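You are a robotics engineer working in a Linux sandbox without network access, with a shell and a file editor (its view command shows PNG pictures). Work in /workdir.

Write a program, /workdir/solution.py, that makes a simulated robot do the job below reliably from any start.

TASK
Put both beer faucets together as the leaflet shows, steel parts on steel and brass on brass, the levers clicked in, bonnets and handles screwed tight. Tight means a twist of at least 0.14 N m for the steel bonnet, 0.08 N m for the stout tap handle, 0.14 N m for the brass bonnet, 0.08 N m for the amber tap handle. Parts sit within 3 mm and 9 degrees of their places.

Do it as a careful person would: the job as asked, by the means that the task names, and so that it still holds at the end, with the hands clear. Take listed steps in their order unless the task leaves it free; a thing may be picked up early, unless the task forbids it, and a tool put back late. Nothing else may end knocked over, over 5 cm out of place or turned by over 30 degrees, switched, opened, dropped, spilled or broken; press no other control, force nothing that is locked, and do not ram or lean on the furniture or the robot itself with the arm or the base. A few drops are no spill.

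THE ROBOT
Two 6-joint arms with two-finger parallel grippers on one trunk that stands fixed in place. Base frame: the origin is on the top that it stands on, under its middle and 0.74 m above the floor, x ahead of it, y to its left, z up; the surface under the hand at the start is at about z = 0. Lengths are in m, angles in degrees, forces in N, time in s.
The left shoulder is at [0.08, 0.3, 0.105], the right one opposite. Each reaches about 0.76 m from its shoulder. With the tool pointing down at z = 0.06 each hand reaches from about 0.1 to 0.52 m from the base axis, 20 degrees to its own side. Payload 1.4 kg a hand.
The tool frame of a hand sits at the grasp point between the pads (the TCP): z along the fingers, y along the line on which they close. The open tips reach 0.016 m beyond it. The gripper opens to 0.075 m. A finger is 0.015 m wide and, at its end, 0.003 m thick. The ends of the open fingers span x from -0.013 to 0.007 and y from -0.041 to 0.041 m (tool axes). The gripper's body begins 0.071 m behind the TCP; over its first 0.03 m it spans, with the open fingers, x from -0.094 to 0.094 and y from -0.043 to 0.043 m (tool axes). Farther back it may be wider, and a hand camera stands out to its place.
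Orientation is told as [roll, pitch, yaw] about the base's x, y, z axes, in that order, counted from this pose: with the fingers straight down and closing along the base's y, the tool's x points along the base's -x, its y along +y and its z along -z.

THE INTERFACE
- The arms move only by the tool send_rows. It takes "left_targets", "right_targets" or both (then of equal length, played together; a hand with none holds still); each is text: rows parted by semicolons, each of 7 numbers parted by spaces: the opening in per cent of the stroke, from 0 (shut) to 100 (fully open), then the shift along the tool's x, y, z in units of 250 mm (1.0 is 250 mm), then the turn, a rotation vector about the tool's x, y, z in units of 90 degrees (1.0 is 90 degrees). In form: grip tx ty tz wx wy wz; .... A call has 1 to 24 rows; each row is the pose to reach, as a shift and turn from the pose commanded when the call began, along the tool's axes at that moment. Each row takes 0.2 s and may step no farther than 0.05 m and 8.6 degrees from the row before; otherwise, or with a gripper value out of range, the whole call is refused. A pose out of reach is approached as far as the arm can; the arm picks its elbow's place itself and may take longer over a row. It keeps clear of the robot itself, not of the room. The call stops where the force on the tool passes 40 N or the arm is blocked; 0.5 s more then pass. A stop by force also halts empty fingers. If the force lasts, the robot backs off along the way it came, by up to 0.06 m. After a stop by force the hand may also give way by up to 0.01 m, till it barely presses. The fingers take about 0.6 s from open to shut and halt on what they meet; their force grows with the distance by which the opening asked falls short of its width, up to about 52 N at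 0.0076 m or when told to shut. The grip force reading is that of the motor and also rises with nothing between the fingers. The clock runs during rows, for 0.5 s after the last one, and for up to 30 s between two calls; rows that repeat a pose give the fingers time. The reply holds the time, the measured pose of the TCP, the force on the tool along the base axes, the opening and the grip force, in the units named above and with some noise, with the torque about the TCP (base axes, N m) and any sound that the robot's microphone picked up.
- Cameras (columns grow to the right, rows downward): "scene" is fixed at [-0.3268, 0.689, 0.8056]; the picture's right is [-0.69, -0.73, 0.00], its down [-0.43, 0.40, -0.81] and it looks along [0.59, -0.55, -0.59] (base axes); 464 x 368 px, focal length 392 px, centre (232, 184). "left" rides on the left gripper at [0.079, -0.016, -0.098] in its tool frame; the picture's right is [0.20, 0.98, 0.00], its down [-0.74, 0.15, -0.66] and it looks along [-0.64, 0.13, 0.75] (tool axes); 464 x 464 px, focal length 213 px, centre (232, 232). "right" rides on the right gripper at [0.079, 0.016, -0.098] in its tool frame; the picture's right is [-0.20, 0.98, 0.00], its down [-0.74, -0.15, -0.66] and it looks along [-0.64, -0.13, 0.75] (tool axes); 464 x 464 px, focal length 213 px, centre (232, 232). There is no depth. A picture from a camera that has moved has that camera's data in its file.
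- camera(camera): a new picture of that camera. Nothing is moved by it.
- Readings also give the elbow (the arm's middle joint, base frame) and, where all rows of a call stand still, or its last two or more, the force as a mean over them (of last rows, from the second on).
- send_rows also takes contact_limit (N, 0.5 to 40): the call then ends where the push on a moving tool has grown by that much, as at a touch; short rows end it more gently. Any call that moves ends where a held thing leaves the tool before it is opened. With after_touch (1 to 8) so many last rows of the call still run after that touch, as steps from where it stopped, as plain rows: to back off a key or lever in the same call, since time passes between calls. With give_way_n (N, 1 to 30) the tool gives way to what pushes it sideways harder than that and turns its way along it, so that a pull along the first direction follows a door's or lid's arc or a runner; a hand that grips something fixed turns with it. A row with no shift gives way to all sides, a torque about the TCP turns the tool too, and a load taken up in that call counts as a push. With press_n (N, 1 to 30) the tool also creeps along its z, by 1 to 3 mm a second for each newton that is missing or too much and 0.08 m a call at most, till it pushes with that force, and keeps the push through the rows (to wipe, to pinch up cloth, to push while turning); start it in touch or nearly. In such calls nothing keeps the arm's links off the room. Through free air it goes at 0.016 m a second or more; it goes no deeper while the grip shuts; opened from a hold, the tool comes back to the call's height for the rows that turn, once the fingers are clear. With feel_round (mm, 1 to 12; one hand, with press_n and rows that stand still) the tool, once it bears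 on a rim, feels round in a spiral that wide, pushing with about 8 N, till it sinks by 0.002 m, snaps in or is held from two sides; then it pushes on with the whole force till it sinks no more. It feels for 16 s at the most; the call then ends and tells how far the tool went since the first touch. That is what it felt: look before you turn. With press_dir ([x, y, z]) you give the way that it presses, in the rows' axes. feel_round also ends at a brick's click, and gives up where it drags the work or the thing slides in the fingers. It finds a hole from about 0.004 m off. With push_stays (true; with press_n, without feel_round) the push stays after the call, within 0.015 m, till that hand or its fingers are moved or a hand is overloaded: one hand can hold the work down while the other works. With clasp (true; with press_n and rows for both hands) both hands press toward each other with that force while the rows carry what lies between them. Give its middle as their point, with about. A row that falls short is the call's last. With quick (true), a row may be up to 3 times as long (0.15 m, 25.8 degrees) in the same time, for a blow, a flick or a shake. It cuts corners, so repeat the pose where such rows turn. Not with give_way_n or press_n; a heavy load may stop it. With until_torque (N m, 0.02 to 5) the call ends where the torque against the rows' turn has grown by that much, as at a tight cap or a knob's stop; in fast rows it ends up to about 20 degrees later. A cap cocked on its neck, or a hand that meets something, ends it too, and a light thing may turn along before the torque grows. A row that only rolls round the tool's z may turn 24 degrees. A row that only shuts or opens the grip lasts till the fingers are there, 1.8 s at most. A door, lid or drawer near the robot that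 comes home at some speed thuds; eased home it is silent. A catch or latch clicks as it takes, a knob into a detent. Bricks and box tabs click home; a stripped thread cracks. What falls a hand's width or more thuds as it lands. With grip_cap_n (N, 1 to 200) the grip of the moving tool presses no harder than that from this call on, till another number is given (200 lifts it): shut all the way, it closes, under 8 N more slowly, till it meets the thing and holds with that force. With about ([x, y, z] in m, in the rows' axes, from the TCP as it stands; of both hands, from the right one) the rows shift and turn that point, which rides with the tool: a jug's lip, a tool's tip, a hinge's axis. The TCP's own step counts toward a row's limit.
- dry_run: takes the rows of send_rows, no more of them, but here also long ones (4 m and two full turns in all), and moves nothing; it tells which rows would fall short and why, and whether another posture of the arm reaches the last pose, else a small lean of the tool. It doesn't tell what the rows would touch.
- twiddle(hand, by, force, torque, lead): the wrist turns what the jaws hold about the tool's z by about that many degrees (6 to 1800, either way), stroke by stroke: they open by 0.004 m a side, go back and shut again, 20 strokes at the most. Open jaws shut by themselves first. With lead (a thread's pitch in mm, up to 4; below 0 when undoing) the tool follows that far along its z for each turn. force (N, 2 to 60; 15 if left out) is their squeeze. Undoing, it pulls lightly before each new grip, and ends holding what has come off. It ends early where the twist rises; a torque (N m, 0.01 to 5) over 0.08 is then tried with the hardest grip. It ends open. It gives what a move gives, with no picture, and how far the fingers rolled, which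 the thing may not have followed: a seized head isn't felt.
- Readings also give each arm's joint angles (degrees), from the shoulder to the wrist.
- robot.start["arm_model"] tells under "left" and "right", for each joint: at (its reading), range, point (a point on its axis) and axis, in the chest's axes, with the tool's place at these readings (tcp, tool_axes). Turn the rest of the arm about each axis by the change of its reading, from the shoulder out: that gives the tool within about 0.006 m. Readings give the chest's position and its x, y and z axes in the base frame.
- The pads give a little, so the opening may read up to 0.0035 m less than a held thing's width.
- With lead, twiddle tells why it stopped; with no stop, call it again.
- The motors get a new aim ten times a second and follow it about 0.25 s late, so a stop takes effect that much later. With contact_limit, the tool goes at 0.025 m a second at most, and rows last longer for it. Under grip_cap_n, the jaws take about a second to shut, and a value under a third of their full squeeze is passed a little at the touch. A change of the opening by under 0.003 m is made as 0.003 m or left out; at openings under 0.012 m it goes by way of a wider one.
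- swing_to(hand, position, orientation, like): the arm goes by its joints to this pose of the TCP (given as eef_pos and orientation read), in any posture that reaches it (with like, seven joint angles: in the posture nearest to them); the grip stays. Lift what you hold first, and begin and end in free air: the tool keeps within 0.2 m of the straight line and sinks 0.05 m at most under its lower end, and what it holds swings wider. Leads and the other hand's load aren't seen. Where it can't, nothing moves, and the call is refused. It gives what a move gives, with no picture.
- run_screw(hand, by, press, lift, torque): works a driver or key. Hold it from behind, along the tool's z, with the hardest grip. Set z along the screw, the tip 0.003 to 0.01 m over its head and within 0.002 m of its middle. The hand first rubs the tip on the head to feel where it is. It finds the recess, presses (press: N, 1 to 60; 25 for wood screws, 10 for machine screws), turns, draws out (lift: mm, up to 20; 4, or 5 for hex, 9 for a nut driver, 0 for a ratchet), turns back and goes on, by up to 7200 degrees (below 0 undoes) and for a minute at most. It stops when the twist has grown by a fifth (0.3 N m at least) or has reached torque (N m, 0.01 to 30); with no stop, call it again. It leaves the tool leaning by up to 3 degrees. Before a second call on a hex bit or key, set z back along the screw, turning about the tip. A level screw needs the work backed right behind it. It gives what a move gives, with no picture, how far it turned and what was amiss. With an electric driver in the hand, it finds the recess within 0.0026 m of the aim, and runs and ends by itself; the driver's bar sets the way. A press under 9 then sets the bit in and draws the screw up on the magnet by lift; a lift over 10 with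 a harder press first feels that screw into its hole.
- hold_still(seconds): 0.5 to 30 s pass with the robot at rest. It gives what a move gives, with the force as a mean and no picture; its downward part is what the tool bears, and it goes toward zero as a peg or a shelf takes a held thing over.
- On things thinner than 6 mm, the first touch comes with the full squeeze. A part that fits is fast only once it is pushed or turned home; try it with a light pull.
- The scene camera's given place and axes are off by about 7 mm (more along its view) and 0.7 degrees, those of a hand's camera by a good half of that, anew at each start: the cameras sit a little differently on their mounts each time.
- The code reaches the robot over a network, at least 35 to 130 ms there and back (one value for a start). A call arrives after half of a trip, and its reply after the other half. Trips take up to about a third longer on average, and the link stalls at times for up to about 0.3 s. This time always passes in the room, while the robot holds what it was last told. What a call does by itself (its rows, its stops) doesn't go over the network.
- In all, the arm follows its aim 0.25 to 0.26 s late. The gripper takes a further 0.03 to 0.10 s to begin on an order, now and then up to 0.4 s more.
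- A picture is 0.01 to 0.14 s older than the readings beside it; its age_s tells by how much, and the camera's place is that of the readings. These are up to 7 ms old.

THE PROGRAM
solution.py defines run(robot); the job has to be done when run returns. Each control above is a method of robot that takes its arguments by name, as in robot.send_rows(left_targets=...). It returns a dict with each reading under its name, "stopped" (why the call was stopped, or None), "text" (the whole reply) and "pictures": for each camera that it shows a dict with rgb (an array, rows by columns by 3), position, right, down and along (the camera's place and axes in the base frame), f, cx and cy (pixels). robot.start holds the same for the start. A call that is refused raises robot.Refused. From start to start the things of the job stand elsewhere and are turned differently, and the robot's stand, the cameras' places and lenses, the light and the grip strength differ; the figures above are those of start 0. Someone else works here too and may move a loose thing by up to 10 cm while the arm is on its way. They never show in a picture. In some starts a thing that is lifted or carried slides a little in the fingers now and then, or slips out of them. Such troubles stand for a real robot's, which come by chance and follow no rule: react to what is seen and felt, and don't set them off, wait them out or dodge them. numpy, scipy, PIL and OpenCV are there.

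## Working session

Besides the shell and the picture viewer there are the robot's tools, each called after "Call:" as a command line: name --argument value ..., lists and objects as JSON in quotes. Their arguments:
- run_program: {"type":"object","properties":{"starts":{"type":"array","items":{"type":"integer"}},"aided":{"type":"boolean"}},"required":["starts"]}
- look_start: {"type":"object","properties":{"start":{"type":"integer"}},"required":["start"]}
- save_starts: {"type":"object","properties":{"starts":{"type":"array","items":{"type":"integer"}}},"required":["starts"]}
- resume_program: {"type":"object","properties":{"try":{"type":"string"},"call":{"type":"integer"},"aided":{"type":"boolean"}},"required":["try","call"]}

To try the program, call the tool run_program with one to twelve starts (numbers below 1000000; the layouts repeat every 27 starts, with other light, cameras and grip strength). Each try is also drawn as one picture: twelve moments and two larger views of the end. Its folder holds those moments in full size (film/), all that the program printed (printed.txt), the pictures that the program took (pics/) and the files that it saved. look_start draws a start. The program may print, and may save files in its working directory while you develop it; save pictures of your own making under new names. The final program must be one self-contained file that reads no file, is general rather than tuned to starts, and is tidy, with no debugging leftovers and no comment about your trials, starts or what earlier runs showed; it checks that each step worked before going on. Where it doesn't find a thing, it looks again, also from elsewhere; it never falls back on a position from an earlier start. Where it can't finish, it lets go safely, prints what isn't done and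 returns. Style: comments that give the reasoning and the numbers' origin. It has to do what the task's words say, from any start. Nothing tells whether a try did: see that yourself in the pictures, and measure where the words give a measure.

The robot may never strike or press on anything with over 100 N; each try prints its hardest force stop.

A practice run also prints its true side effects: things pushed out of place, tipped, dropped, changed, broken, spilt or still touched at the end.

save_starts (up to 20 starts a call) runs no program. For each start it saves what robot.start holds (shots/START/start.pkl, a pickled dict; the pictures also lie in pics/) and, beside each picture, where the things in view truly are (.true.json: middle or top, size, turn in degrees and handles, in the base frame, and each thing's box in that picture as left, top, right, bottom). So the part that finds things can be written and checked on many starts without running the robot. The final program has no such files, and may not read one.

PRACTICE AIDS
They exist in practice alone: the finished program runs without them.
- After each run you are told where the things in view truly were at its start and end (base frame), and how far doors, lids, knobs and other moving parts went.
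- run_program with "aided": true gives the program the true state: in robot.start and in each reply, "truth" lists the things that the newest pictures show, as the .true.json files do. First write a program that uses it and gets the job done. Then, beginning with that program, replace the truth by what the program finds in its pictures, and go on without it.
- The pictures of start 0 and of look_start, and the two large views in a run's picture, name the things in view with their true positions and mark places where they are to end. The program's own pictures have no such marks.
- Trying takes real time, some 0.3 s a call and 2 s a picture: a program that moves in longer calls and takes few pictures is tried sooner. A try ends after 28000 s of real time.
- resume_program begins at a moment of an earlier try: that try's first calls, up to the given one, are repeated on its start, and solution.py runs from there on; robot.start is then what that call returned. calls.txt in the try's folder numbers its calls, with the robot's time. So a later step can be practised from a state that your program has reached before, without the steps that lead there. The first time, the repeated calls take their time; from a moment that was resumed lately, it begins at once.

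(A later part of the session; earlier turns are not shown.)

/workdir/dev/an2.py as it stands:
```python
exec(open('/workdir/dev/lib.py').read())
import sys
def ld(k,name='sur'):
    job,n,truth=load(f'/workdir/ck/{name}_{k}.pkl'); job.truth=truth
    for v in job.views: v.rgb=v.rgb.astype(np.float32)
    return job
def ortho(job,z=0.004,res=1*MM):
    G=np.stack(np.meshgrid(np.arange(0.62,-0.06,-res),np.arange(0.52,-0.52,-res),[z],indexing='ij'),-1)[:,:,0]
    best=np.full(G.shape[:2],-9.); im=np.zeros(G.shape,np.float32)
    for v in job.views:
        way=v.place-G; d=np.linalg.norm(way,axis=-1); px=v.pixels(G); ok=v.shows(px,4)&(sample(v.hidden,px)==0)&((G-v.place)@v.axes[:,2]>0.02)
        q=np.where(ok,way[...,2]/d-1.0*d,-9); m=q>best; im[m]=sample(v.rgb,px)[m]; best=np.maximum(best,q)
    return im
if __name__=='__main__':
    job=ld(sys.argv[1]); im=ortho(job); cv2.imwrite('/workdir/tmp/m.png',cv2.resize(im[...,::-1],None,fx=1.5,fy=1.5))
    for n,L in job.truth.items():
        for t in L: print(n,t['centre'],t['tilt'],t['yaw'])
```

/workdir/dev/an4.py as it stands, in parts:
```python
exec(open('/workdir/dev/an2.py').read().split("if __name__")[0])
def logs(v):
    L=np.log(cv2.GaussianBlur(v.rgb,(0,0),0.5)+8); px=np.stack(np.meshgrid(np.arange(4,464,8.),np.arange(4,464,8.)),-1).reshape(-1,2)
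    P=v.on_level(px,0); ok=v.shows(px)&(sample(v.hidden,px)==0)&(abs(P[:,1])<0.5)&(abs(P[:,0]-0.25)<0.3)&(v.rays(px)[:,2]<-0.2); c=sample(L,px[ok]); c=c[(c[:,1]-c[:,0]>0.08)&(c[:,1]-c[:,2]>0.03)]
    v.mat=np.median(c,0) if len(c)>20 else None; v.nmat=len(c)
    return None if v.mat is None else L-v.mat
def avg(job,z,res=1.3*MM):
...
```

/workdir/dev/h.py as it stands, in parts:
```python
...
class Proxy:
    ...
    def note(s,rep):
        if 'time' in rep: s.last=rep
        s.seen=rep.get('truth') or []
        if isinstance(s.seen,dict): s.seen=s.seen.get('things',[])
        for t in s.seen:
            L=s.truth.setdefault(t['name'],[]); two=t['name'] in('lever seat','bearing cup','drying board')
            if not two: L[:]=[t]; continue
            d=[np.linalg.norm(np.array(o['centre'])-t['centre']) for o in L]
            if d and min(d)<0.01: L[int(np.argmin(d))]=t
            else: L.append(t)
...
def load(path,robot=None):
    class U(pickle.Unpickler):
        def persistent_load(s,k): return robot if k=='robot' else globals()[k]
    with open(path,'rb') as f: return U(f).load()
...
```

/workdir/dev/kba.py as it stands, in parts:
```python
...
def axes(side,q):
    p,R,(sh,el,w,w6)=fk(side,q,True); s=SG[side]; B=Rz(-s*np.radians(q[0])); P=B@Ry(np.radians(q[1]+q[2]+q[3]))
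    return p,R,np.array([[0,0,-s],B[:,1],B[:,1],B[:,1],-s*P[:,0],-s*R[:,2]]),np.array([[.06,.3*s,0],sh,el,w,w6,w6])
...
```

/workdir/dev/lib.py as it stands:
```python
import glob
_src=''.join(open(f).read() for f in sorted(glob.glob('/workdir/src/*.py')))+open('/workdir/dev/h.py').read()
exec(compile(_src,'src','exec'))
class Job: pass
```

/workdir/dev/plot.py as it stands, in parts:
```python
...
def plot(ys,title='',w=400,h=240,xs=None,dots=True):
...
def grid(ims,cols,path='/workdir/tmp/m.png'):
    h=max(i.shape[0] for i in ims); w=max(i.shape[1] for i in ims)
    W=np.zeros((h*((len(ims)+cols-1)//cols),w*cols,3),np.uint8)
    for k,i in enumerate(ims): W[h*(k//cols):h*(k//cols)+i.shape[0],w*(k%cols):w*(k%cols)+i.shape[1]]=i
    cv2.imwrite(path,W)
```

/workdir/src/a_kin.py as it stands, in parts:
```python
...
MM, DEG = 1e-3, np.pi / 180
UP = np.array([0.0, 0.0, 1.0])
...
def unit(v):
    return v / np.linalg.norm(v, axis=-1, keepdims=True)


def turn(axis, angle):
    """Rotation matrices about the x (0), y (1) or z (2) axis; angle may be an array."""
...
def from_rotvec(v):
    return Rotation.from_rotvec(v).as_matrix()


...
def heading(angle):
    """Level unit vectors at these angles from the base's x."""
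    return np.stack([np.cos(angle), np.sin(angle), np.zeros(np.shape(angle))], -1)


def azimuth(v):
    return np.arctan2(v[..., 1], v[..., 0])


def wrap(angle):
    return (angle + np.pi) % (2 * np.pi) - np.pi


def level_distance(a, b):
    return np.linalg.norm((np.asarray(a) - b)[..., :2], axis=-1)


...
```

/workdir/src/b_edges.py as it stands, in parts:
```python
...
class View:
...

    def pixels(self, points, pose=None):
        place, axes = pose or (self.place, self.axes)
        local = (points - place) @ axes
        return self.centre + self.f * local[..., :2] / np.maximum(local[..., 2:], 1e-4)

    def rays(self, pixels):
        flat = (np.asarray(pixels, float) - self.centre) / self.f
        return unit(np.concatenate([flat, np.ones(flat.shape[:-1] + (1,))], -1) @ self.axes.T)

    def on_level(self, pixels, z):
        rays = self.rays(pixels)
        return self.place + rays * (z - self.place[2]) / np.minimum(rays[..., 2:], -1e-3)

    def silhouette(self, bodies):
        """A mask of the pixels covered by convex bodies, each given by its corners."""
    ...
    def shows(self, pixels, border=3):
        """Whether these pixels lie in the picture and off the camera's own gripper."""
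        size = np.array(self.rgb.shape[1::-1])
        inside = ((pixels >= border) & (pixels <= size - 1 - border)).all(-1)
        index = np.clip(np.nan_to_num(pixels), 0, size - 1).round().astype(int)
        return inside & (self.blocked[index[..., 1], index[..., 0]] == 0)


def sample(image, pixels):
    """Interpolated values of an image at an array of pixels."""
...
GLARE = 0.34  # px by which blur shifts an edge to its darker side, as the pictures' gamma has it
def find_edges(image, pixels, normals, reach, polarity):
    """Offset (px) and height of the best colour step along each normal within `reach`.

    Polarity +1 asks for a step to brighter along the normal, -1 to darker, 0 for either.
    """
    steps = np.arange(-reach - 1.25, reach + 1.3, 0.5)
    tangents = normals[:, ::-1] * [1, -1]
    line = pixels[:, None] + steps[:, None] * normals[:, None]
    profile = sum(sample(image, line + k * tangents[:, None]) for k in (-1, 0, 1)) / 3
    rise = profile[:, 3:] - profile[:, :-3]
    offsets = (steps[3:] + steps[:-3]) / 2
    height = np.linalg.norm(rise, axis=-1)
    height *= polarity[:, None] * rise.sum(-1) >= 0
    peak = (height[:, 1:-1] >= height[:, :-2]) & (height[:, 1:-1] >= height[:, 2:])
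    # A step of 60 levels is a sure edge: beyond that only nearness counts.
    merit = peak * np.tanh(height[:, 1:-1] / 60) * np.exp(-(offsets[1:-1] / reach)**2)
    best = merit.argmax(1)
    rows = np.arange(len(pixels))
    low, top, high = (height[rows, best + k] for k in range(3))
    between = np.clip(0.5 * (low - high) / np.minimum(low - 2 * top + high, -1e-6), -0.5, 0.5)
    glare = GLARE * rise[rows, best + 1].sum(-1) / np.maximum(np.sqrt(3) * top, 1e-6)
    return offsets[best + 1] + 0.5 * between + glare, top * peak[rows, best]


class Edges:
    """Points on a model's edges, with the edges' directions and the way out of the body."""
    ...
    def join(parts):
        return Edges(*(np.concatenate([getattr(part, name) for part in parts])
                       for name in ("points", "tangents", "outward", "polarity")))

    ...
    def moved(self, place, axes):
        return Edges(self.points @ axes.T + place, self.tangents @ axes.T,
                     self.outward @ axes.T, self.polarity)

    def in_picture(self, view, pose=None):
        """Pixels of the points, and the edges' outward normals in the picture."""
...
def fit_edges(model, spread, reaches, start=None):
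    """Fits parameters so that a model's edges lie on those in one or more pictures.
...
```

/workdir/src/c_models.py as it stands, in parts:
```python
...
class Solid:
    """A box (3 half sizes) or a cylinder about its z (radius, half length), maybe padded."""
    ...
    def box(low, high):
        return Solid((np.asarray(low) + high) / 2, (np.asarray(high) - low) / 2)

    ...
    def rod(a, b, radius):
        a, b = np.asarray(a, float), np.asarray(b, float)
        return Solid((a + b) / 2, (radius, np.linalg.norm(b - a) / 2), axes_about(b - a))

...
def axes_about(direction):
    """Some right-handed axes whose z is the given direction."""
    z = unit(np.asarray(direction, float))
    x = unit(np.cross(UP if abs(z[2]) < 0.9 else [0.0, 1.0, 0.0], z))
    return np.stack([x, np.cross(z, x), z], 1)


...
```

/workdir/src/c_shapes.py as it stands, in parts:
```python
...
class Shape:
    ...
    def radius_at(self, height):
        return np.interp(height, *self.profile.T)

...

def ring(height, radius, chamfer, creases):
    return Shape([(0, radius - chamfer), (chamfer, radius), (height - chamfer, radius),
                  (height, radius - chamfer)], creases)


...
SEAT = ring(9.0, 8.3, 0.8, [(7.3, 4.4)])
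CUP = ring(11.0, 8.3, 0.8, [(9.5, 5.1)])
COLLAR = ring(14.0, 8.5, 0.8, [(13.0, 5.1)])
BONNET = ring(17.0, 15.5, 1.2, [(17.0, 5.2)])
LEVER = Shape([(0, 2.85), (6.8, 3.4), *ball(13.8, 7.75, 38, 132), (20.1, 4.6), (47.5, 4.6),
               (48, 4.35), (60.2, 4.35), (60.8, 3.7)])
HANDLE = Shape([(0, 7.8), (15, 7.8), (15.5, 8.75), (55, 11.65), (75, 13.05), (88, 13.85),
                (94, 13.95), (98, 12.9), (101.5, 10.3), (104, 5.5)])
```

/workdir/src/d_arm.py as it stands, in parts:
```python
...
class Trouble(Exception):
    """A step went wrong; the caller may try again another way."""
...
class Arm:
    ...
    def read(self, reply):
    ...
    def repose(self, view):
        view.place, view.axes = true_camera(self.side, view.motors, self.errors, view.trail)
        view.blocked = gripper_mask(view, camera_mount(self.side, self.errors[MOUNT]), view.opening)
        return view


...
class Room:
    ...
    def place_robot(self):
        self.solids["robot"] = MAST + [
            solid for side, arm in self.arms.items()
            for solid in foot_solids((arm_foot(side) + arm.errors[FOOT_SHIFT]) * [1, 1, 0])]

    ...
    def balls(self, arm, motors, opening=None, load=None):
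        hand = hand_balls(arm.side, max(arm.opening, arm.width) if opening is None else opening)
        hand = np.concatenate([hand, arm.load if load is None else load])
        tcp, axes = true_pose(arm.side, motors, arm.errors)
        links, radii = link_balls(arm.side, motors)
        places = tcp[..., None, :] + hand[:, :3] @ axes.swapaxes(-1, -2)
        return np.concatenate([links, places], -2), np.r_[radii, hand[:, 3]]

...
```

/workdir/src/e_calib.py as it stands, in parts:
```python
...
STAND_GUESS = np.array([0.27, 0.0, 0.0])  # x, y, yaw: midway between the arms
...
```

View /workdir/tmp/m.png

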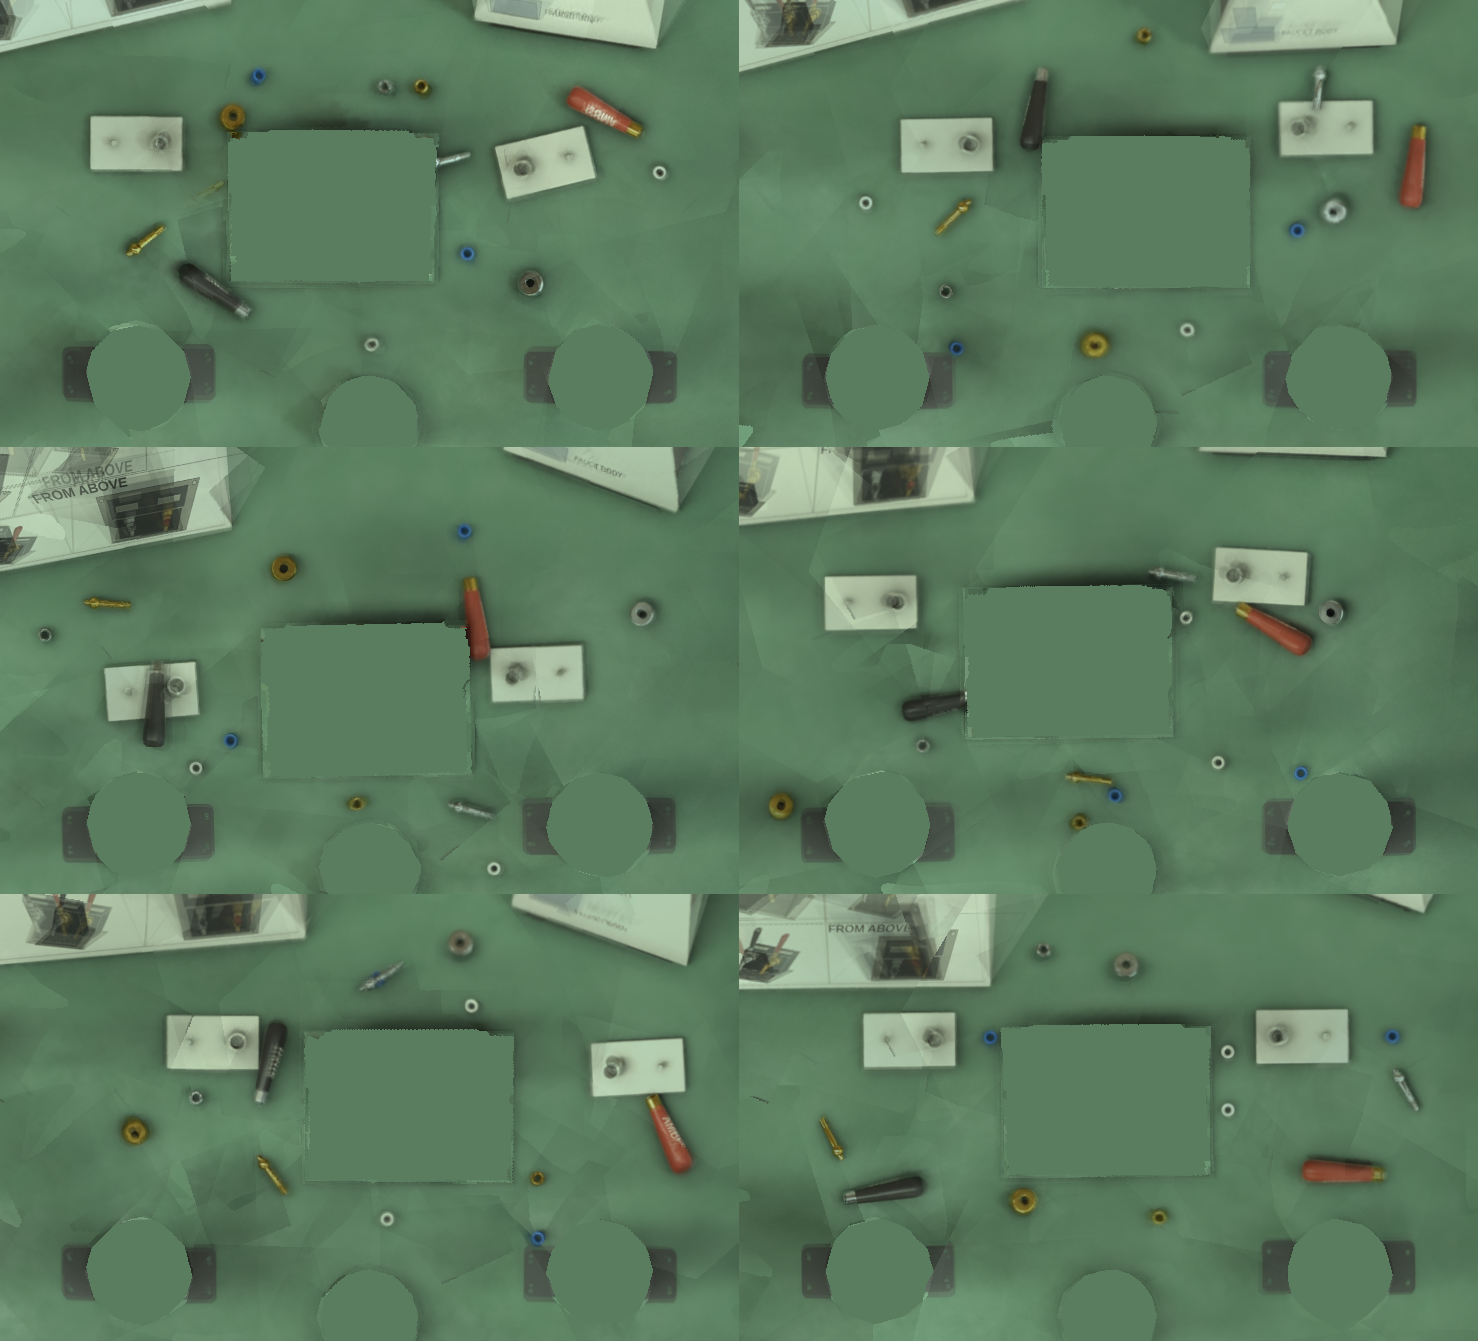

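```bash
cd /workdir/dev && cat > an5.py <<'E'
exec(open('/workdir/dev/an2.py').read().split("if __name__")[0])
import plot
def crops(job,c,n=6,half=0.05,size=230):
    L=[]
    for k,v in enumerate(job.views):
        p=v.pixels(c); d=np.linalg.norm(v.place-c)
        if v.shows(p,10) and sample(v.hidden,p[None])[0]==0 and (c-v.place)@v.axes[:,2]>0: L.append((d/((v.place-c)[2]/d),k))
    out=[]
    for _,k in sorted(L)[:n]:
        v=job.views[k]; p=v.pixels(c); s=size/2/(half*v.f/((c-v.place)@v.axes[:,2]))
        im=cv2.warpAffine(v.rgb,np.array([[s,0,size/2-s*p[0]],[0,s,size/2-s*p[1]]]),(size,size),flags=cv2.INTER_CUBIC).clip(0,255).astype(np.uint8)[...,::-1].copy(); cv2.putText(im,str(k),(2,12),0,.5,(0,255,255)); out.append(im)
    return out+[np.zeros((size,size,3),np.uint8)]*(n-len(out))
if __name__=='__main__':
    ims=[]
    for k,name in((3,'steel lever'),(8,'steel lever'),(0,'steel lever'),(13,'steel lever'),(10,'steel lever'),(13,'steel collar'),(0,'steel collar')):
        job=ld(k); t=job.truth[name]; print(k,[(x['centre'],x['tilt']) for x in t],[(x['centre'],x['tilt']) for x in job.truth['bearing cup']]); ims+=crops(job,np.array(t[0]['centre']),7,0.045 if 'lever' in name else 0.025,210)
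    plot.grid(ims,7)
E
python3 an5.py
```

```text
3 [([0.443, -0.013, 0.015], 90)] [([0.108, -0.219, 0.006], 0), ([0.444, -0.009, 0.006], 0)]
8 [([0.437, -0.275, 0.011], 79)] [([0.253, -0.246, 0.006], 0), ([0.103, 0.197, 0.006], 0)]
0 [([0.339, -0.099, 0.009], 99)] [([0.45, 0.145, 0.006], 0), ([0.218, -0.126, 0.006], 0)]
13 [([0.391, -0.086, 0.007], 94)] [([0.131, -0.25, 0.006], 0), ([0.104, -0.009, 0.006], 0)]
10 [([0.083, -0.133, 0.007], 94)] [([0.448, -0.131, 0.006], 0), ([0.18, 0.177, 0.006], 0)]
13 [([0.173, 0.241, 0.007], 0)] [([0.131, -0.25, 0.006], 0), ([0.104, -0.009, 0.006], 0)]
0 [([0.433, -0.018, 0.007], 0)] [([0.45, 0.145, 0.006], 0), ([0.218, -0.126, 0.006], 0)]
```

View /workdir/tmp/m.png

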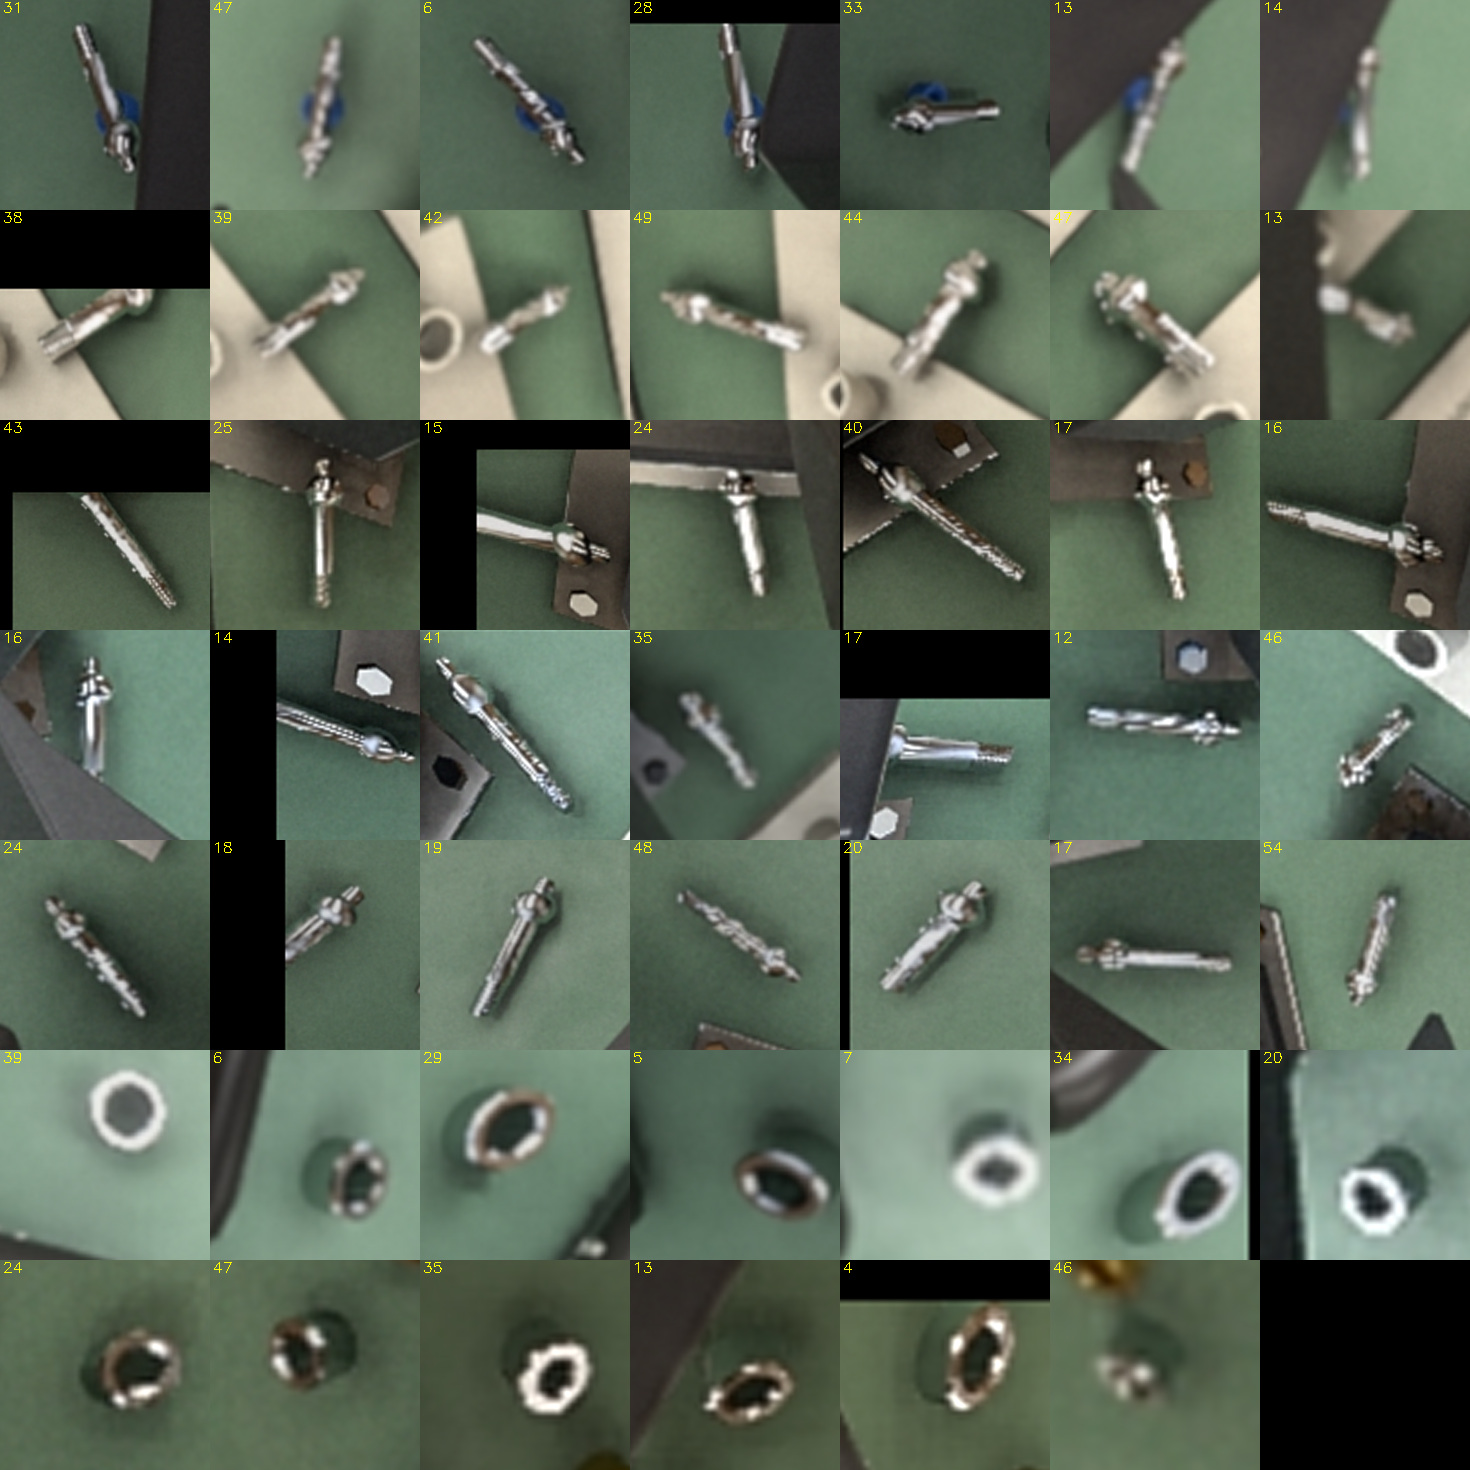

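```bash
cd /workdir/dev && cat > an6.py <<'E'
exec(open('/workdir/dev/an4.py').read().split("if __name__")[0])
import plot
names={'lever seat':(0.0065,0.009),'bearing cup':(0.0068,0.011),'steel collar':(0.0068,0.014),'brass collar':(0.0068,0.014),'steel bonnet':(0.011,0.017),'brass bonnet':(0.011,0.017),'amber tap handle':(0.004,0.016),'stout tap handle':(0.004,0.016),'drying board':(0.008,0.01),'mat':(0.02,0)}
D={n:[] for n in names}; D['brass side']=[]; D['steel side']=[]; D['seat side']=[]
for k in (0,2,8,10,13):
    job=ld(k); off=np.zeros(3)
    # frame offset from blue cups
    for v in job.views: v.L=logs(v)
    m=avg(job,0.01,1.3*MM); bl=(m[...,2]-m[...,0]>0.4); ij=np.argwhere(bl); P=np.c_[0.55-1.3*MM*ij[:,0],0.48-1.3*MM*ij[:,1]]
    off[:2]=np.mean([P[np.linalg.norm(P-t['centre'][:2],axis=1)<0.02].mean(0)-t['centre'][:2] for t in job.truth['bearing cup'] if (np.linalg.norm(P-t['centre'][:2],axis=1)<0.02).any()],0)
    for v in job.views:
        if v.L is None: continue
        def add(n,P):
            px=v.pixels(P); ok=v.shows(px)&(sample(v.hidden,px)==0)&(np.linalg.norm(P-v.place,axis=1)<0.3)&((P-v.place)@v.axes[:,2]>0)
            if ok.any(): c=sample(v.L,px[ok]); D[n].append(np.c_[c[:,1],c[:,0]-c[:,1],c[:,2]-c[:,1]])
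        for n,(r,z) in names.items():
            for t in job.truth.get(n if n!='mat' else 'lever seat',[]):
                c=np.array(t['centre'])*[1,1,0]+off; add(n,c+z*UP+r*heading(np.arange(12)*30*DEG))
                sn={'brass bonnet':'brass side','steel bonnet':'steel side','lever seat':'seat side'}.get(n)
                if sn and (v.place-c)[2]<0.85*np.linalg.norm(v.place-c): add(sn,c+t['size'][2]/2*UP+t['size'][0]/2*heading(azimuth(v.place-c)+np.arange(-2,3)*15*DEG))
for n,L in D.items():
    L=np.concatenate(L); print('%-17s'%n,len(L),*[np.percentile(L[:,j],[5,25,50,75,95]) for j in range(3)])
E
python3 an6.py
```

```text
Traceback (most recent call last):
  File "/workdir/dev/an6.py", line 1, in <module>
    exec(open('/workdir/dev/an4.py').read().split("if __name__")[0])
    ~~~~^^^^^^^^^^^^^^^^^^^^^^^^^^^^^^^^^^^^^^^^^^^^^^^^^^^^^^^^^^^^
  File "<string>", line 1
    exec(open('/workdir/dev/an2.py').read().split("
                                                  ^
SyntaxError: unterminated string literal (detected at line 1)
```

```bash
cd /workdir/dev && cat > lib.py <<'E'
import glob,sys
sys.path.insert(0,'/workdir/dev')
for _f in sorted(glob.glob('/workdir/src/*.py'))+['/workdir/dev/h.py']: exec(compile(open(_f).read(),_f,'exec'))
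import plot
if 'Job' not in globals():
    class Job: pass
def use(f): exec(compile(open('/workdir/dev/'+f).read().split('\nif __name__')[0].split('\n',1)[1],f,'exec'),globals())
def ld(k,name='sur'):
    job,n,truth=load(f'/workdir/ck/{name}_{k}.pkl'); job.truth=truth
    for v in getattr(job,'views',[]): v.rgb=v.rgb.astype(np.float32)
    return job
E
sed -i "1s|.*|exec(open('/workdir/dev/lib.py').read())|" an4.py an5.py; sed -i "1s|.*|exec(open('/workdir/dev/lib.py').read()); use('an4.py')|" an6.py; python3 an6.py
```

```text
lever seat        496 [-0.39  0.12  0.35  0.44  0.56] [0.03 0.17 0.19 0.21 0.23] [0.   0.1  0.12 0.14 0.17]
bearing cup       414 [-0.85 -0.49 -0.28 -0.15  0.02] [-0.41 -0.29 -0.21 -0.13 -0.05] [0.26 0.51 0.6  0.65 0.72]
steel collar      233 [-1.15 -0.63 -0.28 -0.05  0.3 ] [-0.02  0.03  0.14  0.21  0.28] [-0.03  0.    0.04  0.09  0.16]
brass collar      154 [-1.27 -0.79 -0.42 -0.12  0.19] [0.08 0.23 0.32 0.41 0.51] [-1.06 -0.76 -0.5  -0.24 -0.03]
steel bonnet      216 [-0.8  -0.44 -0.06  0.25  0.5 ] [0.09 0.18 0.22 0.33 0.41] [-0.09  0.02  0.12  0.15  0.2 ]
brass bonnet      249 [-0.79 -0.45 -0.12  0.2   0.47] [0.14 0.33 0.45 0.51 0.63] [-0.95 -0.77 -0.7  -0.48  0.02]
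amber tap handle  227 [-0.84 -0.68 -0.52 -0.31  0.43] [0.39 0.81 0.97 1.04 1.08] [-0.17 -0.13 -0.06  0.03  0.13]
stout tap handle  323 [-1.16 -0.98 -0.88 -0.61 -0.11] [0.2  0.24 0.26 0.28 0.3 ] [0.06 0.09 0.11 0.13 0.16]
drying board      458 [-0.69  0.28  0.39  0.44  0.49] [0.19 0.21 0.22 0.23 0.26] [0.08 0.1  0.11 0.11 0.13]
mat               430 [-0.21 -0.1  -0.02  0.03  0.08] [-0.02 -0.    0.01  0.02  0.04] [-0.02 -0.01  0.    0.01  0.03]
brass side        53 [-0.89 -0.75 -0.69 -0.6  -0.19] [0.11 0.19 0.22 0.25 0.41] [-0.99 -0.89 -0.8  -0.71 -0.13]
steel side        49 [-0.63 -0.51 -0.44 -0.39 -0.32] [-0.08 -0.05 -0.04 -0.    0.04] [-0.04 -0.01 -0.    0.01  0.03]
seat side         87 [-0.55 -0.36 -0.19  0.04  0.4 ] [0.03 0.14 0.18 0.2  0.21] [0.01 0.05 0.07 0.09 0.14]
```

```bash
cd /workdir && python3 - <<'E'
s=open('src/b_edges.py').read()
s=s.replace('''    def pixels(self, points, pose=None):''','''    def showing(self, image):
        """The same view with another picture in it."""
        other = copy.copy(self)
        other.rgb = image
        return other

    def pixels(self, points, pose=None):''')
s=s.replace('''    glare = GLARE * rise[rows, best + 1].sum(-1) / np.maximum(np.sqrt(3) * top, 1e-6)
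    return offsets[best + 1] + 0.5 * between + glare, top * peak[rows, best]
''','''    offset = offsets[best + 1] + 0.5 * between
    if image.ndim == 3:
        offset += GLARE * rise[rows, best + 1].sum(-1) / np.maximum(np.sqrt(3) * top, 1e-6)
    return offset, top * peak[rows, best]
''').replace("    rise = profile[:, 3:] - profile[:, :-3]\n","    rise = np.atleast_3d(profile[:, 3:] - profile[:, :-3])\n")
open('src/b_edges.py','w').write(s)
s=open('src/c_shapes.py').read()
s=s.replace('''

def ring(height''','''
    def horizon(self, eye, up, spacing):
        """The outline that a mirroring part shows: its lower sides only mirror the mat."""
        if up[2] > 0.9:
            out = heading(np.linspace(0, 2 * np.pi, round(2 * np.pi * self.radius / spacing))[1:])
            return Edges((self.radius - 0.4 * MM) * out + (self.length - 0.4 * MM) * UP,
                         np.cross(UP, out), out)
        heights = np.linspace(0, self.length, round(self.length / spacing) + 2)
        radii = self.radius_at(heights)
        around = heading(azimuth(up) + np.linspace(-np.pi, np.pi, 49))
        points = radii[:, None, None] * around + heights[:, None, None] * UP
        normals = unit(around - np.gradient(radii, heights)[:, None, None] * UP)
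        to_eye = unit(eye - points)
        facing = (normals * to_eye).sum(-1)
        rise = 2 * facing * (normals @ up) - to_eye @ up  # of the mirrored ray
        rows, columns = np.nonzero((rise[:, 1:] * rise[:, :-1] < 0) & (facing[:, 1:] > 0.15))
        share = rise[rows, columns] / (rise[rows, columns] - rise[rows, columns + 1])
        step = points[rows, columns + 1] - points[rows, columns]
        meridian = np.cross(normals[rows, columns], unit(step))
        parts = [Edges(points[rows, columns] + share[:, None] * step, meridian,
                       unit(step) * np.sign(rise[rows, columns])[:, None])]
        for end, out in ((0, -UP), (-1, UP)):
            lit = (rise[end] > 0.3) & (facing[end] > 0.15) & (np.arange(49) % 3 == 0)
            parts.append(Edges(points[end, lit], np.cross(UP, around[lit]), out))
        return Edges.join(parts)


def ring(height''')
s=s.replace("BONNET = ring(17.0, 15.5, 1.2, [(17.0, 5.2)])","BONNET = ring(17.0, 15.5, 1.2, [(17.0, 5.8)])")
open('src/c_shapes.py','w').write(s)
E
cat > src/f_find.py <<'E'


# ======================================================================================
# Finding things. Colours are judged against the green mat in the same picture, which
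# takes out each camera's exposure and colour cast.
# ======================================================================================

GREY_FROM_MAT = np.array([0.2, 0.12])  # log red/green and blue/green of anything colourless
PAINTS = ("grey", "white", "black", "brass", "red", "blue")


def ramp(x, zero, one):
    return np.clip((x - zero) / (one - zero), 0, 1)


def paint(view, mat):
    """Gives the view a share of each paint for each pixel; returns the mat's log colour."""
    logs = np.log(cv2.GaussianBlur(view.rgb, (0, 0), 0.5) + 8)
    light, tint = logs[..., 1], logs[..., ::2] - logs[..., 1:2]
    pixels = np.stack(np.meshgrid(*[np.arange(4.0, side, 6) for side in light.shape[::-1]]), -1)
    on_table = level_distance(view.on_level(pixels, 0), STAND_GUESS) < 0.5
    colours = sample(np.dstack([light, tint]), pixels[on_table & view.shows(pixels)])
    if mat is None:
        colours = colours[(colours[:, 1] < -0.07) & (colours[:, 2] < -0.05)]
    else:
        colours = colours[np.linalg.norm(colours[:, 1:] - mat[1:], axis=1) < 0.07]
    if len(colours) > 150:
        mat = np.median(colours, 0)
    elif mat is None:
        raise Trouble("the mat isn't in view")
    light, tint = light - mat[0], tint - mat[1:]
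    red, blue = tint[..., 0], tint[..., 1]
    # The ramps run from the mat's and grey's scatter to the lower quartile of each material.
    paints = {"brass": ramp(-blue, 0.08, 0.5), "blue": ramp(blue - red, 0.1, 0.65),
              "red": ramp(red, 0.35, 0.8) * ramp(blue, -0.4, -0.25)}
    paints["grey"] = (ramp(tint @ GREY_FROM_MAT / (GREY_FROM_MAT @ GREY_FROM_MAT), 0.1, 0.9)
                      * ramp(sum(paints.values()), 0.5, 0))
    paints["white"] = paints["grey"] * ramp(light, -0.1, 0.2)
    paints["black"] = paints["grey"] * ramp(light, 0.1, -0.5)
    view.paints = np.dstack([255 * paints[name] for name in PAINTS]).astype(np.uint8)
    return mat


class Part:
    """A thing to be fitted. `foot` and `axis` tell where it lies, as far as that is known."""

    def __init__(self, name, shape, paints, mirrors=False):
        self.name, self.shape, self.mirrors = name, shape, mirrors
        self.paints = [PAINTS.index(name) for name in paints]
        self.is_rod = shape.length > 0.03
        self.foot = self.axis = None

    def middle(self):
        return self.foot + self.shape.length / 2 * self.axis

    def solids(self):
        ends = {LEVER: (0, 6.5, 21, 60.8), HANDLE: (0, 15, 45, 75, 104)}.get(self.shape)
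        ends = np.array(ends) * MM if ends else (0, self.shape.length)
        return [Solid.rod(self.foot + low * self.axis, self.foot + high * self.axis,
                          self.shape.radius_at(np.linspace(low, high, 9)).max())
                for low, high in zip(ends, ends[1:])]

    def share(self, paints):
        return np.minimum(paints[..., self.paints].sum(-1, dtype=np.float32) / 255, 1)

    def outline(self, view, foot, axes):
        eye = (view.place - foot) @ axes
        spacing = 1.5 * np.linalg.norm(eye) / view.f
        edges = (self.shape.horizon(eye, axes[2], spacing) if self.mirrors
                 else self.shape.edges(eye, spacing))
        return Edges(edges.points, edges.tangents, edges.outward, -1)

    def fit(self, views, foot, axis, shift, tilt, reaches=(5, 4, 3, 2, 1.5)):
        """Refines a pose. Gives it with the contrast (0 to 1) along its outline in each view.

        `shift` is the pose's spread along the base's axes, `tilt` that of the part's axis.
        """
        views = [view.showing(100 * self.share(view.paints)) for view in views]
        pivot = self.shape.length / 2 * UP
        middle, start = foot + pivot[2] * axis, axes_about(axis)

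        def pose(x):
            axes = start @ from_rotvec(np.r_[x[3:5], 0])
            return middle + x[:3] - axes @ pivot, axes

        def placed(edges, x):
            # Blur swells or shrinks an outline all round; x[5] takes that up.
            return Edges(edges.points + x[5] * edges.outward, edges.tangents, edges.outward,
                         edges.polarity).moved(*pose(x))

        def model(x):
            return [(view, None, placed(edges, x),
                     lambda y, view=view, edges=edges: view.pixels(placed(edges, y).points))
                    for view in views for edges in [self.outline(view, *pose(x))]]

        x = fit_edges(model, [*shift, tilt + 1e-5, tilt + 1e-5, 0.15 * MM], reaches).x
        contrasts = []
        for view, _, edges, _ in model(x):
            pixels, normals = edges.in_picture(view)
            seen = view.shows(pixels)
            inner, outer = (sample(view.rgb, (pixels + off * normals)[seen]) for off in (-1.2, 1.8))
            contrasts.append((inner - outer).mean() / 100 if seen.mean() > 0.3 else np.nan)
        return pose(x)[0], pose(x)[1][:, 2], np.array(contrasts)


def make_parts():
    """The twelve parts, the larger of each colour first."""
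    return [Part("amber handle", HANDLE, ("red", "brass")), Part("stout handle", HANDLE, ("black",)),
            Part("brass bonnet", BONNET, ("brass",)), Part("brass lever", LEVER, ("brass",)),
            Part("brass collar", COLLAR, ("brass",)),
            Part("first cup", CUP, ("blue",)), Part("second cup", CUP, ("blue",)),
            Part("steel bonnet", BONNET, ("grey",), True), Part("steel lever", LEVER, ("grey",), True),
            Part("first seat", SEAT, ("grey",)), Part("second seat", SEAT, ("grey",)),
            Part("steel collar", COLLAR, ("grey",), True)]


class Map:
    """Paints on level planes, averaged over views. What lies in a plane adds up sharply."""

    CELL = 1.3 * MM
    CORNER, SIZE = np.array([-0.07, -0.54]), (831, 531)  # rows run along x, columns along y

    def __init__(self, views):
        self.views, self.levels = views, {}
        rows, columns = np.indices(self.SIZE[::-1])
        self.points = np.dstack([self.CORNER + self.CELL * np.dstack([rows, columns]), 0 * rows])

    def level(self, z):
        """The mean paints (0 to 255) in this plane, and how well each cell was seen."""
        if z not in self.levels:
            total = np.zeros(self.SIZE[::-1] + (len(PAINTS) + 1,), np.float32)
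            for view in self.views:
                pixels = np.indices(view.blocked.shape)[::-1].transpose(1, 2, 0)
                steep = np.maximum(-view.rays(pixels)[..., 2], 0)
                # Steep rays smear tall things least; near ones show most detail.
                weight = steep**7 * (0.25 / view.place[2])**3 * view.shows(pixels)
                layers = np.dstack([view.paints * weight[..., None], weight]).astype(np.float32)
                to_plane = np.c_[[0, self.CELL, 0], [self.CELL, 0, 0],
                                 np.r_[self.CORNER, z] - view.place]
                camera = np.c_[view.f * np.eye(3, 2), np.r_[view.centre, 1]] @ view.axes.T
                for first in (0, 4):
                    total[..., first:first + 4] += cv2.warpPerspective(
                        layers[..., first:first + 4], camera @ to_plane, self.SIZE,
                        flags=cv2.INTER_LINEAR | cv2.WARP_INVERSE_MAP)
            self.levels[z] = total[..., :-1] / np.maximum(total[..., -1:], 0.01), total[..., -1]
        return self.levels[z]

    def footprint(self, solids, margin):
        mask = np.zeros(self.SIZE[::-1], np.uint8)
        for solid in solids:
            cells = (solid.hull(margin)[:, 1::-1] - self.CORNER[::-1]) / self.CELL
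            cv2.fillConvexPoly(mask, cv2.convexHull((4 * cells).astype(np.int32)), 1, shift=2)
        return mask > 0

    def match(self, image, depth, reach, yaws, count):
        """The best places and yaws for a footprint in an image of shares.

        depth(x, y) tells how far a point lies within the footprint. A match is filled inside
        and empty in a band around; cells that are NaN count as undecided.
        """
        image = np.nan_to_num(image, nan=0.35).astype(np.float32)
        side = int(reach / self.CELL) + 5
        x, y = self.CELL * (np.indices((2 * side + 1,) * 2) - side)
        best, best_yaw = np.full(image.shape, -1.0), np.zeros(image.shape)
        for yaw in yaws:
            inside = depth(x * np.cos(yaw) + y * np.sin(yaw), y * np.cos(yaw) - x * np.sin(yaw))
            core, band = inside > 0, (inside < -2 * MM) & (inside > -6 * MM)
            score = cv2.filter2D(image, -1, core / core.sum() - 0.7 * band / band.sum())
            best_yaw[score > best] = yaw
            best = np.maximum(best, score)
        found = []
        for _ in range(count):
            cell = np.unravel_index(best.argmax(), best.shape)
            found.append((best[cell], self.points[cell], best_yaw[cell]))
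            best[level_distance(self.points, self.points[cell]) < max(reach, 12 * MM)] = -1
        return found

    def best_views(self, point, count):
        """Near views of the point, from directions as different as may be."""
        views = [view for view in self.views if view.shows(view.pixels(point), 10)
                 and (point - view.place) @ view.axes[:, 2] > 0]
        ways = np.array([view.place - point for view in views]).reshape(-1, 3)
        merit, chosen = np.sqrt(abs(unit(ways)[:, 2])) / np.linalg.norm(ways, axis=1), []
        for _ in range(min(count, len(views))):
            chosen.append(merit.argmax())
            merit *= np.minimum(np.linalg.norm(unit(ways) - unit(ways[chosen[-1]]), axis=1), 0.5)**0.3
        return [views[k] for k in chosen]


BOARD_HALF = np.array([60, 35, 5]) * MM


def find_boards(map_, known):
    """Solids for each drying board: its slab, its socket and its peg."""
    paints, _ = map_.level(10 * MM)
    white = paints[..., PAINTS.index("white")] / 255
    white[map_.footprint(known, 0)] = 0
    boards = []
    for score, middle, yaw in map_.match(
            white, lambda x, y: np.minimum(BOARD_HALF[0] - abs(x), BOARD_HALF[1] - abs(y)),
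            0.07, np.arange(0, 180, 2) * DEG, 2):
        if score > 0.45:
            # The socket's shaded bore tells that end from the peg's.
            ends = [middle + 30 * MM * heading(yaw + flip) for flip in (0, np.pi)]
            socket, peg = sorted(ends, key=lambda end: white[
                level_distance(map_.points, end) < 13 * MM].mean())
            boards.append([Solid(middle + BOARD_HALF * UP, BOARD_HALF, turn(2, yaw)),
                           Solid.rod(socket, socket + 27 * MM * UP, 14 * MM),
                           Solid.rod(peg, peg + 27 * MM * UP, 6 * MM)])
    return boards


def find_cards(map_):
    """Solids for the leaflet and the card, from their lower edges at the table's far side."""
    paints, seen = map_.level(2 * MM)
    taken = ((paints[..., [0, 3, 4, 5]].sum(-1) > 150) & (seen > 0.01)).astype(np.uint8)
    taken = cv2.morphologyEx(taken, cv2.MORPH_CLOSE, np.ones((3, 3)))
    taken = cv2.morphologyEx(taken, cv2.MORPH_OPEN, cv2.getStructuringElement(cv2.MORPH_ELLIPSE, (27, 27)))
    count, labels = cv2.connectedComponents(taken)
    cards = []
    for label in range(1, count):
        points = map_.points[labels == label]
        if points[:, 0].max() < 0.58:  # a board or the stand: cards run on past the map's edge
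            continue
        hull = points[cv2.convexHull(points[:, :2].astype(np.float32), returnPoints=False)[:, 0]]
        sides = np.roll(hull, -1, 0) - hull
        # Going round the hull anticlockwise, its front runs toward -y.
        front = (-sides[:, 1] - abs(sides[:, 0])).argmax()
        axes = turn(2, azimuth(sides[front]) + np.pi / 2)
        local = (points - hull[front]) @ axes
        across = local[local[:, 0] < 0.04, 1]
        low, high = across.min() - 0.01, across.max() + 0.01
        low, high = (low, high + 0.3) if hull[front, 1] > 0 else (low - 0.3, high)
        # They lean back by 20 degrees or more.
        cards.append(Solid.box((0, low, -0.1), (0.3, high, 0.31)).moved(
            hull[front], axes @ turn(1, 15 * DEG)))
    return cards


def find_part(map_, part, known, background):
    """The best pose for this part among what the known solids don't explain, or None."""
    shape, guesses = part.shape, []
    radius = shape.radius
    heights = {HANDLE: (13, 22), LEVER: (9, 17)}.get(shape, [shape.length / MM])
    for z in np.array(heights).round() * MM:
        paints, seen = map_.level(z)
        image = part.share(paints)
        image[seen < 0.01] = np.nan
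        image[map_.footprint(known, 2 * MM)] = np.nan
        if PAINTS[part.paints[0]] in ("grey", "black"):
            image[map_.footprint(background[PAINTS[part.paints[0]]], 1 * MM)] = np.nan
        if part.is_rod:
            def depth(x, y):
                return np.minimum(shape.radius_at(x + shape.length / 2) - abs(y) - 0.8 * MM,
                                  shape.length / 2 - abs(x))
            found = map_.match(image, depth, shape.length / 2, np.arange(0, 360, 6) * DEG, 2)
            guesses += [(score, middle + (z - 2 * MM) * UP - shape.length / 2 * axis, axis)
                        for score, middle, yaw in found for axis in (heading(yaw), -heading(yaw))]
        else:
            def depth(x, y):
                off = np.hypot(x, y)
                return np.where(off < 5 * MM, -1 * MM, radius - off)
            guesses += [(score, middle, UP) for score, middle, _ in map_.match(image, depth, radius, [0], 4)]
    best = (0.0, None, None)
    for score, foot, axis in guesses:
        views = map_.best_views(foot + shape.length / 2 * axis, 6)
        if score > 0.12 and views:
            spread = ([4 * MM] * 3, 6 * DEG) if part.is_rod else ([2 * MM, 2 * MM, 0.5 * MM], 0)
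            foot, axis, contrasts = part.fit(views, foot, axis, *spread, reaches=(4, 3, 3, 2, 1.5))
            contrast = np.median(np.nan_to_num(contrasts))
            part.log.append((score, contrast, foot + shape.length / 2 * axis, axis))
            best = max(best, (contrast, foot, axis), key=lambda pose: pose[0])
    return best
E
cat > dev/an7.py <<'E'
exec(open('/workdir/dev/lib.py').read())
TN={'amber handle':'amber tap handle','stout handle':'stout tap handle','first cup':'bearing cup','second cup':'bearing cup','first seat':'lever seat','second seat':'lever seat'}
def prep(k):
    job=ld(k); mats={1:None,-1:None}; job.room.place_robot(); job.room.solids.pop('low'); job.room.solids.pop('cards')
    for v in job.views:
        for a in job.arms.values(): a.motors,a.width=v.others[a.side]
        arm=job.arms[v.side]; arm.repose(v)
        out=[s.hull(1.5*MM) for n in('robot','stand') for s in job.room.solids[n] if s.hull()[:,2].max()>0.03]
        for a in job.arms.values():
            p,r=job.room.balls(a,a.motors)
            keep=np.arange(len(r))<8 if a is arm else r>0.003
            out+=list(p[keep,None]+1.1*r[keep,None,None]*BALL)
        v.blocked|=v.silhouette(out); mats[v.side]=paint(v,mats[v.side])
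    return job
BALL=unit(np.array([v for v in np.ndindex(3,3,3) if v!=(1,1,1)])-1.0)
def detect(job):
    m=Map(job.views); cards=find_cards(m); fixed=job.room.solids['stand']+job.room.solids['robot'][:2]+job.room.solids['robot'][4:]
    foot=[Solid(c.middle*[1,1,0],c.half,c.axes) for c in cards]
    cardfoot=[Solid.box((0,-c.half[1],0),(0.3,c.half[1],0.01)).moved(c.middle-c.axes@[0.15,0,0.105],c.axes@turn(1,-15*DEG)) for c in cards]
    boards=find_boards(m,fixed+cardfoot); known=list(cardfoot); parts=make_parts()
    bg={'grey':fixed+sum(boards,[]),'black':fixed}
    for p in parts:
        p.log=[]; p.q,p.foot,p.axis=find_part(m,p,known,bg)
        if p.foot is not None: known+=p.solids()
    return m,cards,cardfoot,boards,parts
if __name__=='__main__':
    ims=[]
    for k in sys.argv[1:]:
        t0=time.time(); job=prep(k); m,cards,cf,boards,parts=detect(job); E=[]
        for p in parts:
            T=job.truth.get(TN.get(p.name,p.name),[])
            if p.foot is None or not T: E.append(None); continue
            t=min(T,key=lambda t:np.linalg.norm(p.middle()-t['centre'])); E.append((p.middle()-t['centre'],t))
        off=np.median([e[0] for e in E if e],0); print('==',k,'off',off/MM,len(cards),len(boards),'%.0fs'%(time.time()-t0))
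        for p,e in zip(parts,E):
            if e is None: print('  ',p.name,'MISSING',p.foot); continue
            d=(e[0]-off)/MM; yaw=wrap(azimuth(p.axis)-e[1]['yaw']*DEG)/DEG if p.is_rod else 0; tl=np.arccos(p.axis[2])/DEG-e[1]['tilt']
            others=[l[1] for l in p.log if np.linalg.norm(l[2]-p.middle())>0.012 or l[3]@p.axis<0]
            if np.abs(d).max()>1.8 or abs(tl)>2 or p.q<0.45 or (max(others+[0])>p.q-0.1 and 'first' not in p.name) or (p.shape is LEVER and abs(yaw)>3): print('  %-13s'%p.name,'q %.2f next %.2f'%(p.q,max(others+[0])),d.round(1),'yaw %.1f tilt %.1f'%(yaw,tl))
        P=m.level(0.010)[0]; im=np.clip(P[...,0:1]*[.5,.5,.5]+P[...,1:2]*.5-P[...,2:3]*.3+P[...,3:4]*[0,.8,1]+P[...,4:5]*[0,0,1]+P[...,5:6]*[1,0,0],0,255).astype(np.uint8)
        for S,col in[(cf,(255,0,255))]+[(b,(0,255,0)) for b in boards]+[(p.solids(),(0,255,0)) for p in parts if p.foot is not None]:
            for s in S: cv2.drawContours(im,cv2.findContours(m.footprint([s],0).astype(np.uint8),0,1)[0],-1,col,1)
        ims.append(im[::-1,::-1])
    plot.grid(ims,2)
E
cd dev; python3 an7.py 0 3 8 13
```

```text
== 0 off [ 2.96 -1.04  0.01] 2 2 30s
  amber handle  q 0.71 next 0.40 [-2.   0.7  1.2] yaw 91.5 tilt 0.6
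  stout handle  q 0.28 next 0.22 [-1.   2.2  4.8] yaw 73.2 tilt 5.7
  brass lever   q 0.59 next 0.36 [ 1.8 -0.3  0.1] yaw 77.5 tilt 0.1
  steel lever   q 0.39 next 0.36 [-410.3   64.5   -2.7] yaw 163.7 tilt -7.5
  first seat    q 0.61 next 0.55 [-2.5  0.4  0.6] yaw 0.0 tilt 0.0
== 3 off [-3.47 -0.6   0.49] 2 2 29s
  brass lever   q 0.75 next 0.47 [1.2 0.1 0.2] yaw 87.1 tilt 0.1
  steel lever   q 0.83 next 0.69 [-0.2  0.7  0.7] yaw -89.5 tilt -0.2
== 8 off [-3.32  0.57  0.25] 2 2 29s
  amber handle  q 0.73 next 0.40 [1.9 1.2 0.9] yaw -95.3 tilt -0.1
  stout handle  q 0.51 next 0.31 [-1.9  1.6  1.8] yaw -83.8 tilt -1.9
  brass lever   q 0.78 next 0.44 [-2.1 -0.4 -0.2] yaw 5.3 tilt 0.0
  brass collar  q 0.58 next 0.23 [0.2 2.8 0.3] yaw 0.0 tilt 0.0
  second cup    q 0.59 next 0.58 [ 1.4 -0.4  0. ] yaw 0.0 tilt 0.0
  steel bonnet  q 0.79 next 0.20 [ 1.7  0.  -2.1] yaw 0.0 tilt 0.0
  steel lever   q 0.46 next 0.40 [ 2.4  1.6 -0.6] yaw 175.4 tilt -2.1
  second seat   q 0.55 next 0.17 [-1.9  1.4  1.5] yaw 0.0 tilt 0.0
== 13 off [-5.82  0.84  0.68] 2 2 30s
  amber handle  q 0.83 next 0.41 [0.9 1.1 1.8] yaw -95.3 tilt -0.1
  stout handle  q 0.41 next 0.26 [-4.2  0.3 -2.5] yaw -88.6 tilt -0.1
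  brass bonnet  q 0.53 next 0.14 [-8.5 -2.   0.5] yaw 0.0 tilt 0.0
  brass lever   q 0.70 next 0.45 [-1.9 -0.1 -2.3] yaw 8.0 tilt 0.1
  brass collar  q 0.51 next 0.18 [-2.8 -0.9 -0.4] yaw 0.0 tilt 0.0
  second cup    q 0.65 next 0.59 [ 1.5 -0.9  0.7] yaw 0.0 tilt 0.0
  steel bonnet  q 0.82 next 0.08 [ 3.3  1.6 -0.8] yaw 0.0 tilt 0.0
  steel lever   q 0.74 next 0.64 [-0.2  2.2 -0.1] yaw 1.5 tilt 0.3
  first seat    q 0.59 next 0.53 [0.2 2.3 0.1] yaw 0.0 tilt 0.0
  steel collar  q 0.69 next 0.03 [-5.2 -0.4 -0.5] yaw 0.0 tilt 0.0
```

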